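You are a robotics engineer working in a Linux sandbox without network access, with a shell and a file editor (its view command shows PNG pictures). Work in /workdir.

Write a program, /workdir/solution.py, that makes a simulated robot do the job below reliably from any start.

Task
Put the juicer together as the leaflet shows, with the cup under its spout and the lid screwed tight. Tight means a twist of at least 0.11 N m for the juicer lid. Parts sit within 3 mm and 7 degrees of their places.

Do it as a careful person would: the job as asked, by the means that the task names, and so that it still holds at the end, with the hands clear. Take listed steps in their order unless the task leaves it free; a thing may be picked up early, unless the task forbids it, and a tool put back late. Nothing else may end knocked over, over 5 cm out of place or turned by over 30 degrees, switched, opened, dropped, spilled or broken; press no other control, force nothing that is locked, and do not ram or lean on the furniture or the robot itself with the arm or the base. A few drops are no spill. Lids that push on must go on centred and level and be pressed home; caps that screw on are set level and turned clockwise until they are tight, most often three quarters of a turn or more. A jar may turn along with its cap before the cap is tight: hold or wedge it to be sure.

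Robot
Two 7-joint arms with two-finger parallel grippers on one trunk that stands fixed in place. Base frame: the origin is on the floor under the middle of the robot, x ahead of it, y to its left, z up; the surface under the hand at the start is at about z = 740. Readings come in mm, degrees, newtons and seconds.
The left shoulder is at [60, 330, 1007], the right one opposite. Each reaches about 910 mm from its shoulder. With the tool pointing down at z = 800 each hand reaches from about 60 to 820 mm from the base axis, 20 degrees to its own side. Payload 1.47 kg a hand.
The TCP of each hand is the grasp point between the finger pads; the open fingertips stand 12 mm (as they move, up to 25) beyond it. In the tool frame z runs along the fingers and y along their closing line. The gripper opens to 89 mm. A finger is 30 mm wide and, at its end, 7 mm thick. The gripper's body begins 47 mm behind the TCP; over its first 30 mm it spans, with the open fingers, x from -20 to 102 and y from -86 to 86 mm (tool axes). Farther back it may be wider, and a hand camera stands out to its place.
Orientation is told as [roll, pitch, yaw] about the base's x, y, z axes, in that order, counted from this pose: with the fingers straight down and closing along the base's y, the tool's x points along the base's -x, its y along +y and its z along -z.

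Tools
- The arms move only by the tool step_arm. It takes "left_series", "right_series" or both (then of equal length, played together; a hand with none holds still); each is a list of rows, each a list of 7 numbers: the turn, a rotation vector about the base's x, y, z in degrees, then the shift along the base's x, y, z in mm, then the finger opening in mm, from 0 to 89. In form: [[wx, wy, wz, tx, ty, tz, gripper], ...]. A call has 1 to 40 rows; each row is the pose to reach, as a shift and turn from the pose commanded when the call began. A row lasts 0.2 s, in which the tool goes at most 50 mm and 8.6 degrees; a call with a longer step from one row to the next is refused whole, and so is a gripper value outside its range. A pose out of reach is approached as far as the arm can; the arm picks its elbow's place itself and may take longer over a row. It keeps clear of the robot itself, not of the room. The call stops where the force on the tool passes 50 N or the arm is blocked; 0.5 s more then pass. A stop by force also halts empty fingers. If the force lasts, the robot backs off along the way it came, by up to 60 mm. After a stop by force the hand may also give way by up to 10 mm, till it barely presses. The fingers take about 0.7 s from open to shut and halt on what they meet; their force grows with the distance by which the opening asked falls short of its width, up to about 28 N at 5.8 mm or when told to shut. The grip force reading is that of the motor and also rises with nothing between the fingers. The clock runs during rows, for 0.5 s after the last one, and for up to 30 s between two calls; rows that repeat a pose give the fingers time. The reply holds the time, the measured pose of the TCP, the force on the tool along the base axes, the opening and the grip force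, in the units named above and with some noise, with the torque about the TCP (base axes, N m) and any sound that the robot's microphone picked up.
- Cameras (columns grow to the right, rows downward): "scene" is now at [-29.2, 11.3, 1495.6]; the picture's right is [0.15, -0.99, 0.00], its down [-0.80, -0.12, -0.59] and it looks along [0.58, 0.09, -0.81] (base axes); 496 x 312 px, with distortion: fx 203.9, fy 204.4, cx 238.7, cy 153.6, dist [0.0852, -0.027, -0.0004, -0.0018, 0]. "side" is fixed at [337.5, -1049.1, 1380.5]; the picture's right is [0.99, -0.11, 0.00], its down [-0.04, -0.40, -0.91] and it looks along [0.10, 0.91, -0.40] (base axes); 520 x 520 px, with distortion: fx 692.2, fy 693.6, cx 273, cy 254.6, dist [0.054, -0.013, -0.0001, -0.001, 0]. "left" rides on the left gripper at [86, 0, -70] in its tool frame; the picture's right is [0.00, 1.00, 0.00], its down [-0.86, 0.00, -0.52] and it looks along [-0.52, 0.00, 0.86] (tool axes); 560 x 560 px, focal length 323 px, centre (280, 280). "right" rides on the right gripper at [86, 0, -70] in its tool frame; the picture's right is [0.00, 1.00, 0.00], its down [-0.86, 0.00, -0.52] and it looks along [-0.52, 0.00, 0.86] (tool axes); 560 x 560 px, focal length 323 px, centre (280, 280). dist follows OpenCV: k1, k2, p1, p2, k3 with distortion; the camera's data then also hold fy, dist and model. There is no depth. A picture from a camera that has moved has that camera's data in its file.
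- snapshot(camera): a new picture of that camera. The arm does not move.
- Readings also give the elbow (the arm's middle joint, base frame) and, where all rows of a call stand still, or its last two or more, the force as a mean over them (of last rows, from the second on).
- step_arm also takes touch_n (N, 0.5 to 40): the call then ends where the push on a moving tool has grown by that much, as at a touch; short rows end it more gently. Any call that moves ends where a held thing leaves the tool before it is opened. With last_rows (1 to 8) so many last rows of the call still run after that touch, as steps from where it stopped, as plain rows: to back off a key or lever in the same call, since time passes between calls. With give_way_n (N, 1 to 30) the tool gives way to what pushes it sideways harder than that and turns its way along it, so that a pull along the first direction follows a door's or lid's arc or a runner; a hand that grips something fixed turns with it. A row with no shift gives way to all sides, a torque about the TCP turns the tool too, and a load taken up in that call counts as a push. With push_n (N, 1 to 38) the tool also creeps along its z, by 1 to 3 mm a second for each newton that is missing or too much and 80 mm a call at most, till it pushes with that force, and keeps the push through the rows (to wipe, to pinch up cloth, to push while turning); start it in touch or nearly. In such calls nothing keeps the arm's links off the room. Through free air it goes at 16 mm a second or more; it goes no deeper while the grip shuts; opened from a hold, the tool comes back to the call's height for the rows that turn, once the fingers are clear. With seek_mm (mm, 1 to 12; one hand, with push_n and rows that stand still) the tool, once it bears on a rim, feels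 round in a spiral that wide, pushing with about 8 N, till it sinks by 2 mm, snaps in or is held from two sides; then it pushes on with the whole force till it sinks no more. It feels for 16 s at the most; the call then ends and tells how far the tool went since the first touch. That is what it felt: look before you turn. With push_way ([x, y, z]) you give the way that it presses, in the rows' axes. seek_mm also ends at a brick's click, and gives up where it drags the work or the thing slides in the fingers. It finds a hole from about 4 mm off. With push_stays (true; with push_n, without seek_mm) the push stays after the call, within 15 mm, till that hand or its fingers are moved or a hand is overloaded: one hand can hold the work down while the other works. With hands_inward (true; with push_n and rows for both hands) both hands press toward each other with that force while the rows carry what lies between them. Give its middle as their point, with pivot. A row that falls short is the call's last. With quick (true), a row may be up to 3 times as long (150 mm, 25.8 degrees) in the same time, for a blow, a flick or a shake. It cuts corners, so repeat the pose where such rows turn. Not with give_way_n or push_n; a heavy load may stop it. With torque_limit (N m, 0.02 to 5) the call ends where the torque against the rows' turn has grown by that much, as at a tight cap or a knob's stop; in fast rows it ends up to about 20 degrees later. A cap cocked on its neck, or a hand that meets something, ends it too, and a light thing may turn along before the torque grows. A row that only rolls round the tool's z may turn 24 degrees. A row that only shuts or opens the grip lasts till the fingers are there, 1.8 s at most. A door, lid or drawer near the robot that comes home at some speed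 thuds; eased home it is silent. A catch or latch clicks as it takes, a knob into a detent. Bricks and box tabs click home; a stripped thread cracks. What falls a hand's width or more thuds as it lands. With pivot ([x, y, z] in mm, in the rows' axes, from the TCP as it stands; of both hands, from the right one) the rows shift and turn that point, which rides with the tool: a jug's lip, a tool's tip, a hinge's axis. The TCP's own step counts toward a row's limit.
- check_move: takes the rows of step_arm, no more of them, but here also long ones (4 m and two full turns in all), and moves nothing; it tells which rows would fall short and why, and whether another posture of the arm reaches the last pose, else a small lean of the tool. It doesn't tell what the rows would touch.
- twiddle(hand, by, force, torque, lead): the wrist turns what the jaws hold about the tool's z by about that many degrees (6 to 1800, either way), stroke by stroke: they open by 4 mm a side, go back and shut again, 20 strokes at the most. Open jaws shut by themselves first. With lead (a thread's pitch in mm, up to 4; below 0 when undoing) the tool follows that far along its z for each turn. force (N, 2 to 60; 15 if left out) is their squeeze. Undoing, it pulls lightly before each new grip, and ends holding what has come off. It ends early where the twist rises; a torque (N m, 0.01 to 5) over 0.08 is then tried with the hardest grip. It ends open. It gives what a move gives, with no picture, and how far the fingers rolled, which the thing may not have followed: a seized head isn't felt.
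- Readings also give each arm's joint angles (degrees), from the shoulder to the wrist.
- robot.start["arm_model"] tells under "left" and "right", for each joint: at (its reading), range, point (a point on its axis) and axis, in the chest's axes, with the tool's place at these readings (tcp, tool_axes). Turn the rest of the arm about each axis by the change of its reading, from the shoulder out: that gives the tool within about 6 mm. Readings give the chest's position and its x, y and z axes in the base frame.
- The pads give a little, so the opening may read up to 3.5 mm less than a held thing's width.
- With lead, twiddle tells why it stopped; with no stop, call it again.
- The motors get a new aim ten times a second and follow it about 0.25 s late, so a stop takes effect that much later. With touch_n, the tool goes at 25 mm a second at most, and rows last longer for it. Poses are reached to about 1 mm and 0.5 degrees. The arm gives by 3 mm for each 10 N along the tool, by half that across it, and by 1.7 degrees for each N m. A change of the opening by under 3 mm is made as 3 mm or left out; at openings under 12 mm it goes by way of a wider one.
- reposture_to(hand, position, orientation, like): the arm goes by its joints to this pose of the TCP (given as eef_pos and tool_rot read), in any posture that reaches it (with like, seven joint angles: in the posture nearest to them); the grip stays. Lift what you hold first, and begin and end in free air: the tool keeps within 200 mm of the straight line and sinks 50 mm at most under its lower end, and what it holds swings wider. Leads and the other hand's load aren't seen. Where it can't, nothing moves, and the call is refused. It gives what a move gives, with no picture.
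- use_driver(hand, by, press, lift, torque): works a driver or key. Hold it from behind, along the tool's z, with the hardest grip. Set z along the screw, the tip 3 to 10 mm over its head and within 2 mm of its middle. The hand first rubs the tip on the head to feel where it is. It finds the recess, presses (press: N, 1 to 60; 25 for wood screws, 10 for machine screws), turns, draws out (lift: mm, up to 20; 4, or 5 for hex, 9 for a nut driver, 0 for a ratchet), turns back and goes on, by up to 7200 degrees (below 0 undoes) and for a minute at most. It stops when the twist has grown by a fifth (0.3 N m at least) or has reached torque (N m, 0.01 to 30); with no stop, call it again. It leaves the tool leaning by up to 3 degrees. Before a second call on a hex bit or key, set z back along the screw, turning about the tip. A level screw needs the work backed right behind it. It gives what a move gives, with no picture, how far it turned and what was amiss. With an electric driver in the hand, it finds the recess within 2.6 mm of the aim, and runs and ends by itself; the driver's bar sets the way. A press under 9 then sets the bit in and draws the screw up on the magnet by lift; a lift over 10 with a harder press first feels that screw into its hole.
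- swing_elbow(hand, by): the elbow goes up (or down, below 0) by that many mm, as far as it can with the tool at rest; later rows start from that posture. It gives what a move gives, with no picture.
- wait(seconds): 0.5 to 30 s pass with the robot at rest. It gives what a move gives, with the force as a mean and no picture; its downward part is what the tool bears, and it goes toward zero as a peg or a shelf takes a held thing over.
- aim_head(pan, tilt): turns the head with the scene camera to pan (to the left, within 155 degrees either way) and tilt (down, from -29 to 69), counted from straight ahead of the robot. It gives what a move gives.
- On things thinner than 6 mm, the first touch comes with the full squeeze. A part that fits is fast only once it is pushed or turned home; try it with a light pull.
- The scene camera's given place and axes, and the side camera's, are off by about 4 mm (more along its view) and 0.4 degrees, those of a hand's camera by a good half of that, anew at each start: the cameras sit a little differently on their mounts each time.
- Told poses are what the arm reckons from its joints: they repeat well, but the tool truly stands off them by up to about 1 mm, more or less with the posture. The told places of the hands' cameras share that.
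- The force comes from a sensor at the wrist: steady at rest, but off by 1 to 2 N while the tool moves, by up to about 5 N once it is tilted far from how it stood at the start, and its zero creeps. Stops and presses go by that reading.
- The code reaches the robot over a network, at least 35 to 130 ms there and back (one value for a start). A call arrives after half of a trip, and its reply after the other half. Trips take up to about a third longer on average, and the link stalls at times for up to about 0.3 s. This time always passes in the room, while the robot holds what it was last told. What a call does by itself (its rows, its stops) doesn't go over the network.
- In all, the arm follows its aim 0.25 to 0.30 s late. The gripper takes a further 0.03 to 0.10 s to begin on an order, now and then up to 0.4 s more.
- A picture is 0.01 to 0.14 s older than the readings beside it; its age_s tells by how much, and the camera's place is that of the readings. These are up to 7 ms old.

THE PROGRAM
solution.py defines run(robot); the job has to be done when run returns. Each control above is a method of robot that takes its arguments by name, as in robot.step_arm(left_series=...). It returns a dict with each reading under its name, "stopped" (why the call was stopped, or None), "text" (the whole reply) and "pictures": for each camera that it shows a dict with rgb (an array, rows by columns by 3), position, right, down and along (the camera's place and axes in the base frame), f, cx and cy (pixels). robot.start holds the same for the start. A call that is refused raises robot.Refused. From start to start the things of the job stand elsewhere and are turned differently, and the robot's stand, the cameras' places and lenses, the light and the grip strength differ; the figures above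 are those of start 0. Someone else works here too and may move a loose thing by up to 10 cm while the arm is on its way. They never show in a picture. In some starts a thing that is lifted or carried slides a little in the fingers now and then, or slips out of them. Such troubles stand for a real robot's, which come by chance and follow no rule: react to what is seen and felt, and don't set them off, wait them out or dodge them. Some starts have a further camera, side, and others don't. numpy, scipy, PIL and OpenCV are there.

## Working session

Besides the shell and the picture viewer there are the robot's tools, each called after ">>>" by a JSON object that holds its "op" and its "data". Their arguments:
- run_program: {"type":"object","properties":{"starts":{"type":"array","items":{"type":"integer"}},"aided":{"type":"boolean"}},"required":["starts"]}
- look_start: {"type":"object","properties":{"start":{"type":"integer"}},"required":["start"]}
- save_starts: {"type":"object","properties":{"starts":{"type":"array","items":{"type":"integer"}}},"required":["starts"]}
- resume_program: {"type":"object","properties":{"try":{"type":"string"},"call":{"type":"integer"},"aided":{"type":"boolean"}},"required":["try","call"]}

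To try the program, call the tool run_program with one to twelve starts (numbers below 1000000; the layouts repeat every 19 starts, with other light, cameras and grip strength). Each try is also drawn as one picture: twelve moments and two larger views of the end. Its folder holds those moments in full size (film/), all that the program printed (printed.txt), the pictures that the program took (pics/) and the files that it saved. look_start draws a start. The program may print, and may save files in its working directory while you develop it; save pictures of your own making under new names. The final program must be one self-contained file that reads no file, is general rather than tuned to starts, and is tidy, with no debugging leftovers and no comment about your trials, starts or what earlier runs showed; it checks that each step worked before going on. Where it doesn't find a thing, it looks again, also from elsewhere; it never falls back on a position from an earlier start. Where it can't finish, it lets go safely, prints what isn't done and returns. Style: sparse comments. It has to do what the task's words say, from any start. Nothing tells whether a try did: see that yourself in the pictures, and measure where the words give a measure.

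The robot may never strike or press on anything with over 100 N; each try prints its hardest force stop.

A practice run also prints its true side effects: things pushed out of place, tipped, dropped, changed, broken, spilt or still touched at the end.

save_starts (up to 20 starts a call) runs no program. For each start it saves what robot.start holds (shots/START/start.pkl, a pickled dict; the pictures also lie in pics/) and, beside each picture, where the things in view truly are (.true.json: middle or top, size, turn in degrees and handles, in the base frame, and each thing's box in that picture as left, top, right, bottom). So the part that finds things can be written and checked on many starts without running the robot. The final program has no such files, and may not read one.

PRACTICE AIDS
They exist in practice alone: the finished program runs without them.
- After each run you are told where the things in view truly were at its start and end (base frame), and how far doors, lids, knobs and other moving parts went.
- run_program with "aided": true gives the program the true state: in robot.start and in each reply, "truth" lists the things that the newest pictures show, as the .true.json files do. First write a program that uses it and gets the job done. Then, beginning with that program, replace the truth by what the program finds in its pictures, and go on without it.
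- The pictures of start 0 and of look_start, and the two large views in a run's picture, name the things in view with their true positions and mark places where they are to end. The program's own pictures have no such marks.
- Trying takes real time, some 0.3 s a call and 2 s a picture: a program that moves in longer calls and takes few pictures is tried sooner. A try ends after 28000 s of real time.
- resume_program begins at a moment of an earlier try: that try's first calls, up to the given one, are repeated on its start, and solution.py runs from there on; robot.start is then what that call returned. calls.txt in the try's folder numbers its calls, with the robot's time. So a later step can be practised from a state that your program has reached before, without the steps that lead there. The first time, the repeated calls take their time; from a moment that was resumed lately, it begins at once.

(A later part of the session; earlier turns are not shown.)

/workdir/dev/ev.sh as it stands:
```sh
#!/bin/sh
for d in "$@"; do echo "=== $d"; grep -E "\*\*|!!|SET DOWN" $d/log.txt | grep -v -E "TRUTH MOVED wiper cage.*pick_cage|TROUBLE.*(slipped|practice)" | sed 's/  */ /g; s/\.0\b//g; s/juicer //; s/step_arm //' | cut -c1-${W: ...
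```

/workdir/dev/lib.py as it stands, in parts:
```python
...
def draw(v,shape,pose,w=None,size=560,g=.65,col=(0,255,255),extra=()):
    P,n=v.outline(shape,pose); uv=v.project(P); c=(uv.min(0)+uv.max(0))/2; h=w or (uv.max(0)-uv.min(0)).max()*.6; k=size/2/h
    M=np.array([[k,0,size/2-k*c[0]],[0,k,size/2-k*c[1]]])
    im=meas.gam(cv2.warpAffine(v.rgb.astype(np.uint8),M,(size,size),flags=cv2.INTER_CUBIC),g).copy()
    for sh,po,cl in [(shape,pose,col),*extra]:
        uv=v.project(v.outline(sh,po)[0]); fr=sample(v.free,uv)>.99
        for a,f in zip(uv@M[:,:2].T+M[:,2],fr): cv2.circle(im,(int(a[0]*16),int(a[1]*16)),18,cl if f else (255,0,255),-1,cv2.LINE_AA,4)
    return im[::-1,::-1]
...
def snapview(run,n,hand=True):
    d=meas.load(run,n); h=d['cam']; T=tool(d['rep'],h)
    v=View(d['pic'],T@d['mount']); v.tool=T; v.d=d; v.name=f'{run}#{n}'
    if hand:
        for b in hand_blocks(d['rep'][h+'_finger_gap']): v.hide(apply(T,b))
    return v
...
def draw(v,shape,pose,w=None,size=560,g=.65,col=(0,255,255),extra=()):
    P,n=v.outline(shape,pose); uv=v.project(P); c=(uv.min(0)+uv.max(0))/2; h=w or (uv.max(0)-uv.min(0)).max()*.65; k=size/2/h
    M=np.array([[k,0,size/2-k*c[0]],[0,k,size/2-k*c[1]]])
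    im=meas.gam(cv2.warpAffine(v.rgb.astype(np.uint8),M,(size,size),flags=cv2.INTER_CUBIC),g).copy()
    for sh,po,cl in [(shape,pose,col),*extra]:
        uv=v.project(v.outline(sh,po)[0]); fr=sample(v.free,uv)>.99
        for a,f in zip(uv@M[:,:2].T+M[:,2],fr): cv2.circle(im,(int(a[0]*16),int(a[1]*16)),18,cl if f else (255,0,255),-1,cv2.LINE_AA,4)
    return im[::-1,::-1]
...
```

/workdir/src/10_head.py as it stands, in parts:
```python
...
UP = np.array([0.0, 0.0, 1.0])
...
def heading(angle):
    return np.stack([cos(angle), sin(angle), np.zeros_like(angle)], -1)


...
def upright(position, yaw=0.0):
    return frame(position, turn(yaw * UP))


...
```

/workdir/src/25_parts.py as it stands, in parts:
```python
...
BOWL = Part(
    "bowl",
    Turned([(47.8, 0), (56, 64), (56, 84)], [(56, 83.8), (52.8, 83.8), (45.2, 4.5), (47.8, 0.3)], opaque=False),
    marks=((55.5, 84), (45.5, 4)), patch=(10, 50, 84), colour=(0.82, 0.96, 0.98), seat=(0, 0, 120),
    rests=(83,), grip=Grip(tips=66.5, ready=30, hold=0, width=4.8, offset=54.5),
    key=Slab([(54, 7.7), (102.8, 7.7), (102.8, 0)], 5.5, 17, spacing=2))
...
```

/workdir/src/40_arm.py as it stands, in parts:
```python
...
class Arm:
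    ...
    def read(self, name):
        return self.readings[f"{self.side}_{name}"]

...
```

```bash
cd /workdir && dev/ev.sh runs/024_start3 runs/024_start17 runs/024_start16; cut -c1-170 runs/024_start3/log.txt | sed -n '9,60p'
```

```text
=== runs/024_start3
[71 111s] !! NOT SEATED #13 sup 0.54/347 [-2.3 0.9 -1.8] err [-2.2 0.7 -0.3] lean 0.7/0 dyaw -1.6 TRUE [1. 0.2] [860, 944]
[96 142s] !! NOT SEATED #18 sup 0.47/346 [ 0.8 -2.9 5.2] err [ 2.5 -4.1 -1. ] lean 3.9/7 dyaw -5.9 TRUE [-2.8 -0.9] [858, 962]
[146 216s] ** TRUTH MOVED bowl [517, 55, 911] -> [514, 57, 910] tilt 7 during insert_bowl l [504. -4. 954.]
[150 220s] !! NOT SEATED #29 sup 0.45/350 [-2.3 -0.3 -0.7] err [ 0.2 -1.2 -7. ] lean 4.1/7 dyaw -6.4 TRUE [-2.7 -1.3] [858, 962]
[185 264s] !! NOT SEATED #36 sup 0.56/350 [ 0. -1.3 3.9] err [ 1.1 -1.1 -1.9] lean 4.2/7 dyaw -12 TRUE [-3. -1.6] [858, 961]
=== runs/024_start17
[40 74s] ** INJECTED drop of cup at [ 455.6 -103.5 830.3]
[41 75s] ** TRUTH MOVED juice cup [461, -133, 801] -> [369, -129, 769] tilt 90 during pick_cup l [ 456. -103. 830.]
[42 76s] ** TRUTH MOVED juice cup [369, -129, 769] -> [201, -154, 72] tilt 90 during pick_cup l [ 455. -103. 830.]
[43 77s] ** TRUTH MOVED juice cup [201, -154, 72] -> [219, -174, 28] tilt 90 during recover_cup l [449. -78. 854.]
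[109 198s] ** FOUND #23 cup [841. 59. 775.] err [622. 233.2 746.7] lean 80.8/91
[122 247s] !! TROUBLE in locate the cup is not where it was #25 sup 0.33/163
[182 352s] ** FOUND #39 cup False 
=== runs/024_start16
[41 84s] ** INJECTED drop of cup at [ 474.7 -156.3 834.7]
[42 85s] ** TRUTH MOVED juice cup [450, -135, 803] -> [471, -177, 769] tilt 90 during pick_cup r [ 475. -156. 835.]
[43 86s] ** TRUTH MOVED juice cup [471, -177, 769] -> [467, -181, 769] tilt 90 during pick_cup r [ 475. -156. 835.]
[88 170s] ** FOUND #19 cup [ 467. -184. 769.] err [-0.4 -2.8 -0.2] lean 89.4/90
[108 220s] SET DOWN [420. 160.]
[120 245s] ** TRUTH MOVED juice cup [420, 161, 788] -> [433, 151, 788] tilt 166 during pick_cup r [439. 160. 784.]
[120 245s] !! TROUBLE in pick the right arm was stopped #24 sup 0.57/50
[121 246s] ** TRUTH MOVED juice cup [433, 151, 788] -> [437, 152, 789] tilt 161 during recover_cup r [446. 161. 782.]
[122 251s] ** TRUTH MOVED juice cup [437, 152, 789] -> [411, 140, 782] tilt 180 during search_cup r [ 425. 115. 1129.]
[131 267s] ** FOUND #26 cup [411. 140. 782.] err [ 0.1 -0.2 0.2] lean 0/180
[272 501s] ** INJECTED drop of auger at [503.3 244. 810.4]
[273 502s] ** TRUTH MOVED auger [542, 266, 789] -> [549, 231, 770] tilt 80 during pick_auger l [503. 244. 810.]
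[286 527s] ** FOUND #53 auger [559. 237. 778.] err [9.1 6.9 8. ] lean 0/80
[318 578s] !! TROUBLE in locate the auger is not where it was #59 sup 0.30/105
[333 614s] ** FOUND #62 auger [549. 228. 771.] err [-0.7 -2.3 0.7] lean 77/80
[347 646s] SET DOWN [400. 60.]
[355 662s] ** TRUTH MOVED auger [399, 64, 783] -> [403, 87, 778] tilt 0 during down_auger r [401. 73. 787.]
[430 790s] ** INJECTED drop of pusher at [332. 28.2 838.8]
[431 792s] ** TRUTH MOVED food pusher [294, 22, 801] -> [304, 22, 788] tilt 36 during pick_pusher r [332. 28. 839.]
[433 795s] ** TRUTH MOVED food pusher [304, 22, 788] -> [303, 20, 764] tilt 85 during recover_pusher r [356. 32. 863.]
[483 938s] ** FOUND #92 pusher [815. 140. 769.] err [511.8 119.8 4.6] lean 96.2/85
[485 956s] !! TROUBLE in pick the left arm was stopped #92 sup 0.65/138
[487 958s] !! TROUBLE in survey the left arm was stopped #92 sup 0.65/138
[489 960s] !! TROUBLE in survey the left arm was stopped #92 sup 0.65/138
[491 962s] !! TROUBLE in survey the left arm was stopped #92 sup 0.65/138
[493 964s] !! TROUBLE in survey the left arm was stopped #92 sup 0.65/138
[495 966s] !! TROUBLE in survey the left arm was stopped #92 sup 0.65/138
[525 1054s] ** FOUND #99 pusher [303. 21. 764.] err [0. 0.8 0.4] lean 85.4/85
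[541 1094s] SET DOWN [ 360. -160.]
[549 1109s] ** TRUTH MOVED food pusher [360, -161, 789] -> [349, -170, 786] tilt 0 during down_pusher l [ 346. -161. 787.]
[13 25s] survey #2 auger [396. 385. 778.] err [-0.4  0.5  0. ] lean 0.0/0
[13 25s] survey #2 lid [ 424. -117.  783.] err [-0.7 -0.4  0.5] lean 0.0/0
[13 25s] survey #2 pusher [ 442. -322.  786.] err [-0.5  0.1  0. ] lean 0.0/0
[13 25s] PICK cup right yaw -60 tilt 0 beta 0 room 381 j [   2.   23.    0.  112.    0.   45. -118.]
[18 38s]   locate #3 sup 0.66/161 err [0.5 0.1 0.5] lean 0.0/0
[21 40s]   locate #4 sup 0.70/161 err [0.3 0.1 0.5] lean 0.0/0
[27 47s]   hold #5 sup 0.84/115 in hand [ 0.2  0.4 84. ] gap 56.3 err [0.2 0.2 1.3] lean 0.3/0 j [   2.   19.    1.  110.   -1.   51. -117.]
[31 54s]   hold #6 sup 0.88/115 in hand [ 0.5  0.4 83.7] gap 56.3 err [ 0.2 -0.3  1.7] lean 0.2/0 j [36. 45. -2. 49.  2. 86. 33.]
[31 54s]   stack #6 sup 0.78/68 err [2.4 0.9 0.3] lean 0.0/0 dyaw -0.4
[36 62s]   hold #7 sup 0.94/114 in hand [ 0.7  0.4 83.6] gap 56.3 err [ 0.5 -0.4  1. ] lean 0.2/0 j [36. 46. -2. 66.  2. 68. 33.]
[36 62s]   stack #7 sup 0.79/125 err [0.7 0.9 0.3] lean 0.0/0 dyaw -0.4
[38 66s]     step_arm r [603.3  58.6 837.1] F [-0.1, 0.1, 0.6] j [36. 47. -2. 70.  2. 63. 33.] ["stopped in row 8 (right hand): the force on the tool changed by as much a
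[38 66s]   inserted [0.2 0.4 1.2] F [-0.1, 0.1, 0.6]
[43 71s]   seated #8 sup 0.91/161 [1.7 0.2 1.6] err [ 1.5 -0.3  2.5] lean 1.1/0 TRUE [0.  0.6] [752.0, 837.0]
[43 71s] PICK bowl left yaw 128 tilt 0 beta 0 room 460 j [  7.   5.   0. 135.   0.  39. -46.]
[46 78s]     reposture_to r [ 320.4 -479.6 1119.9] F [0.0, 0.2, -0.2] j [-29. -33.  -0. 122.  -0.  91.  30.] []
[48 82s]     reposture_to l [ 489.2  280.6 1130.1] F [-0.1, -0.2, -0.1] j [  2.  -8.   5.  98.   0.  89. -46.] []
[51 86s]   locate #9 sup 0.62/345 err [ 0.4 -0.6  0. ] lean 0.0/0 dyaw 0.4
[54 89s]   locate #10 sup 0.60/325 err [ 0.1 -0.5  0. ] lean 0.0/0 dyaw 0.5
[60 96s]   hold #11 sup 0.39/252 in hand [ -0.3 -53.2  90.9] gap 4.8 err [ 0.2 -0.1 -0.1] lean 0.2/0 dyaw -0.8 j [  2.   1.   5. 133.  -0.  46. -45.]
[64 102s]   hold #12 sup 0.60/249 in hand [ -0.3 -53.1  91. ] gap 4.8 err [-0.5 -0.1  0.7] lean 0.3/0 dyaw -1.3 j [18. 11. 23. 97. -4. 73. 54.]
[64 102s]   stack #12 sup 0.70/263 err [1.6 0.1 1.5] lean 0.0/0 dyaw -0.0
[66 106s]   inserted [-0.  0. -1.] F [-0.2, 0.2, -0.3]
[71 111s]   !! NOT SEATED #13 sup 0.54/347 [-2.3  0.9 -1.8] err [-2.2  0.7 -0.3] lean 0.7/0 dyaw -1.6 TRUE [1.  0.2] [860.0, 944.0]
[71 111s] PICK bowl left yaw 171 tilt 1 beta 0 room 257 j [ 38.  13.   0. 104.  -1.  63.  30.]
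[75 115s]   locate #14 sup 0.51/345 err [-1.4  1.9 -1.1] lean 1.1/0 dyaw -2.3
[78 118s]   locate #15 sup 0.51/325 err [-1.9  1.7 -1.4] lean 1.2/0 dyaw -2.4
[84 125s]   hold #16 sup 0.37/243 in hand [ -1.6 -52.8  89.9] gap 4.8 err [-1.  -0.6  0.4] lean 0.7/1 dyaw -5.3 j [21. 11. 19. 98. -4. 71. 31.]
[88 128s]   hold #17 sup 0.49/244 in hand [ -1.6 -53.   90.1] gap 4.8 err [-0.1 -0.3  0.9] lean 0.4/0 dyaw -4.8 j [ 21.   5.  20. 103.  -2.  72.  32.]
[88 128s]   stack #17 sup 0.64/264 err [ 1.  -0.3  1.9] lean 0.0/0 dyaw -0.1
[90 133s]     step_arm l [485.    0.7 959.4] F [-1.0, -0.7, -0.1] j [ 21.  14.  19. 102.  -6.  64.  32.] ["stopped in row 11 (left hand): the force on the tool changed by
[91 137s]     step_arm l [482.2  -5.  951.6] F [-0.9, 0.2, 1.3] j [ 24.  15.  18. 102. -10.  65.  37.] ['the left tool went since the first touch: [-2.3, -4.8, -6.4]', 's
[91 137s]   inserted [-0.4 -0.8  3.9] F [-0.9, 0.2, 1.3]
[96 142s]   !! NOT SEATED #18 sup 0.47/346 [ 0.8 -2.9  5.2] err [ 2.5 -4.1 -1. ] lean 3.9/7 dyaw -5.9 TRUE [-2.8 -0.9] [858.0, 962.0]
[96 142s] PICK bowl left yaw -168 tilt 4 beta 0 room 233 j [39. 16.  0. 98. -4. 65. 53.]
[100 146s]   locate #19 sup 0.38/353 err [  4.   -9.7 -16.7] lean 14.5/7 dyaw -4.7
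[100 146s] PICK bowl left yaw 174 tilt 14 beta 0 room 174 j [42. 29.  0. 83. -7. 81. 37.]
[104 150s]   locate #20 sup 0.43/338 err [-5.6  4.2 -4.4] lean 10.0/7 dyaw -6.6
[104 150s] PICK bowl left yaw 171 tilt 10 beta 0 room 298 j [ 42.   7.   0. 113. -10.  55.  39.]
[109 154s]   locate #21 sup 0.44/344 err [-3.7  6.3 -8.2] lean 7.6/7 dyaw -5.1
[112 157s]   locate #22 sup 0.36/281 err [-4.5  8.1 -2.1] lean 11.8/7 dyaw -4.9
[112 157s] PICK bowl left yaw 173 tilt 12 beta 0 room 323 j [ 37.   1.   0. 120.   2.  47.  29.]
[117 162s]   locate #23 sup 0.63/349 err [-0.2 -0.6 -2.7] lean 6.7/7 dyaw -5.1
[117 162s] PICK bowl left yaw -167 tilt 7 beta 0 room 259 j [ 39.  13.   0. 104.  -7.  60.  55.]
[121 165s]   locate #24 sup 0.58/344 err [-0.5 -0.3 -3. ] lean 6.5/7 dyaw -5.6
[124 168s]   locate #25 sup 0.59/325 err [-0.6 -0.4 -2.8] lean 6.5/7 dyaw -5.3
[130 175s]   hold #26 sup 0.57/251 in hand [ -0.1 -53.3  91.3] gap 4.8 err [-0.2  0.1 -2.5] lean 6.3/6 dyaw -6.0 j [ 22.  12.  19.  98. -10.  68.  57.]
[134 179s]   hold #27 sup 0.52/250 in hand [ -0.1 -53.2  91.4] gap 4.8 err [-0.6 -0.   0.7] lean 0.4/0 dyaw -5.1 j [22. 10. 20. 97. -4. 74. 54.]
[134 179s]   stack #27 sup 0.62/264 err [1.6 0.1 1.9] lean 0.0/0 dyaw -0.1
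[136 183s]     step_arm l [505.8   2.4 962.4] F [-0.2, -0.1, -0.6] j [21. 17. 18. 97. -6. 67. 52.] ["stopped in row 11 (left hand): the force on the tool changed by as mu
[137 200s]     step_arm l [506.3  -0.5 956.9] F [-2.2, -3.7, 5.1] j [23. 18. 17. 97. -8. 66. 59.] ['the left tool went since the first touch: [0.6, -1.9, -4.5]']
[142 206s]   hold #28 sup 0.37/244 in hand [  1.3 -52.8  92. ] gap 4.8 err [-0.3  0.8 -0.5] lean 0.5/1 dyaw -6.1 j [23. 11. 18. 99. -4. 71. 55.]
```

```bash
cd /workdir && for d in runs/020_* runs/022_* runs/024_*; do awk '/PICK/{p=$4} /seated|NOT SEATED/{if(p=="bowl") print FILENAME, $0}' $d/log.txt | head -1 | sed 's/  */ /g' | cut -c6-150; done; cat > /tmp/t3.py <<'E'
exec(open('/workdir/dev/lib.py').read())
ims=[]
for n in (13,16,17,18):
    v=snapview('024_start3',n); t=v.d['truth']['juicer bowl']; c=np.array(t['centre'],float)-24*heading(t['yaw'])
    pose=upright(c-42*UP,t['yaw'])
    ims.append(draw(v,BOWL.shape,pose,size=560))
cv2.imwrite('/tmp/a.png',np.vstack([np.hstack(ims[:2]),np.hstack(ims[2:])])[...,::-1])
E
python /tmp/t3.py
```

```text
020_start0/log.txt [111 173s] seated #23 sup 0.69/348 [-0.5 -1. -1.3] err [-0.4 -0. 0.6] lean 0.5/0 dyaw -0.3 TRUE [ 0.5 -0. ] [860.0, 944.0]
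020_start1/log.txt [99 170s] seated #18 sup 0.70/348 [-1.6 -0. -1.8] err [-0.9 0.4 0.7] lean 0.9/0 dyaw 1.1 TRUE [0.9 0. ] [860.0, 944.0]
020_start2/log.txt [74 130s] seated #14 sup 0.68/350 [ 0.3 0.9 -1.7] err [0.4 1.1 0.2] lean 0.6/0 dyaw -2.4 TRUE [-0.2 -1.2] [860.0, 944.0]
020_start3/log.txt [73 130s] seated #14 sup 0.68/348 [-0.7 0.5 -1.8] err [-0.5 0.1 0.1] lean 0.7/0 dyaw -1.8 TRUE [1. 0.2] [860.0, 944.0]
020_start4/log.txt [87 161s] seated #16 sup 0.63/347 [-0.9 0.5 -0.8] err [-0.8 0.5 0.6] lean 0.6/0 dyaw -1.8 TRUE [-0. 0.1] [860.0, 944.0]
020_start5/log.txt [134 228s] seated #29 sup 0.69/347 [ 0.8 -1. -0.8] err [-0.4 -2.1 -0.4] lean 0.5/0 dyaw 1.6 TRUE [ 1.4 -0.6] [860.0, 944.0]
020_start6/log.txt [69 124s] seated #13 sup 0.65/347 [-0.8 -0.5 -1.2] err [-1.1 -0.5 -0.3] lean 0.7/0 dyaw -0.1 TRUE [0.1 0.7] [860.0, 944.0]
020_start7/log.txt [72 117s] seated #14 sup 0.67/348 [ 0.9 -0.3 -1.1] err [ 0.3 0.4 -0.6] lean 0.7/0 dyaw -1.2 TRUE [-1. 0.3] [860.0, 944.0]
022_start10/log.txt [74 129s] seated #14 sup 0.63/348 [ 1.1 1. -2.7] err [ 2.3 1.4 -1.7] lean 0.9/0 dyaw 0.0 TRUE [-1.4 -0.8] [860.0, 944.0]
022_start11/log.txt [70 120s] seated #14 sup 0.65/348 [ 1.2 0.1 -1.2] err [0.8 1.1 0.1] lean 0.7/0 dyaw -1.0 TRUE [-0. -1.] [860.0, 944.0]
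022_start12/log.txt [94 160s] seated #21 sup 0.63/346 [-1.2 0.6 -1.1] err [ 0. 1.5 -0.4] lean 0.4/0 dyaw 0.0 TRUE [-1. 0.] [860.0, 944.0]
022_start13/log.txt [73 129s] seated #14 sup 0.73/346 [ 0.9 -0.1 0.4] err [1.1 0.6 0.2] lean 0.4/0 dyaw 1.8 TRUE [-0.4 -0.6] [860.0, 944.0]
022_start14/log.txt [71 119s] seated #14 sup 0.73/346 [-0.8 -1.4 -0.3] err [-1.2 -1.6 0.2] lean 1.0/0 dyaw 0.4 TRUE [0.8 0.5] [860.0, 944.0]
022_start15/log.txt [79 130s] seated #16 sup 0.66/347 [ 0.3 -0.9 -0. ] err [ 0.5 -1.4 -0.5] lean 0.3/0 dyaw 0.4 TRUE [0.5 0.6] [860.0, 944.0]
022_start16/log.txt [74 131s] seated #14 sup 0.74/348 [ 0.9 -0. -0.7] err [ 0.2 -0.5 -0.1] lean 0.2/0 dyaw 0.6 TRUE [0.8 0.7] [860.0, 944.0]
022_start17/log.txt [165 243s] seated #36 sup 0.60/347 [-0.5 1.1 -2.1] err [0.2 0.6 1.4] lean 0.8/0 dyaw -0.5 TRUE [ 0.1 -0.2] [860.0, 944.0]
022_start18/log.txt [196 296s] seated #44 sup 0.68/348 [ 1.9 0.1 -0.6] err [-0.5 -0.9 -0.6] lean 0.6/0 dyaw 0.3 TRUE [0.2 0.8] [860.0, 944.0]
022_start8/log.txt [89 137s] seated #18 sup 0.70/347 [-0.4 -2. -1.8] err [-0.3 -1.7 -0.6] lean 1.1/0 dyaw 0.6 TRUE [0.9 1. ] [860.0, 944.0]
022_start9/log.txt [78 131s] seated #15 sup 0.79/347 [-0.9 -0.9 -0.5] err [-0.8 -0.6 -0. ] lean 0.8/0 dyaw -0.1 TRUE [ 0.9 -0.6] [860.0, 944.0]
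024_start1/log.txt [130 212s] seated #24 sup 0.72/348 [-1.4 -0.1 -1.6] err [-0.6 0.1 0.4] lean 0.9/0 dyaw -1.6 TRUE [0.8 0.2] [860.0, 944.0]
024_start10/log.txt [72 121s] seated #13 sup 0.62/350 [ 0.4 1.4 -1.7] err [ 1.2 0.9 -0.8] lean 0.7/0 dyaw -1.1 TRUE [-1.8 -0.6] [860.0, 944.0]
024_start13/log.txt [92 160s] seated #18 sup 0.65/348 [ 0.6 0.5 -1.3] err [0.4 0.5 0.2] lean 0.5/0 dyaw 0.9 TRUE [-0.5 -0.2] [860.0, 944.0]
024_start16/log.txt [201 388s] seated #38 sup 0.69/347 [ 0. -1.2 -1.2] err [ 0.1 -0.8 -0.5] lean 0.5/0 dyaw 1.5 TRUE [-0.1 0.5] [860.0, 944.0]
024_start3/log.txt [71 111s] !! NOT SEATED #13 sup 0.54/347 [-2.3 0.9 -1.8] err [-2.2 0.7 -0.3] lean 0.7/0 dyaw -1.6 TRUE [1. 0.2] [860.0, 944.0]
024_start5/log.txt [105 181s] seated #19 sup 0.64/350 [-1.1 -0.1 -1.1] err [-1.1 -0.8 -0.2] lean 0.5/0 dyaw -1.6 TRUE [-0.3 -1.4] [860.0, 944.0]
024_start8/log.txt [119 200s] seated #22 sup 0.71/348 [-1.2 -0.9 -1.3] err [-0.7 -1. -0.3] lean 1.1/0 dyaw 0.2 TRUE [0.9 1. ] [860.0, 944.0]
```

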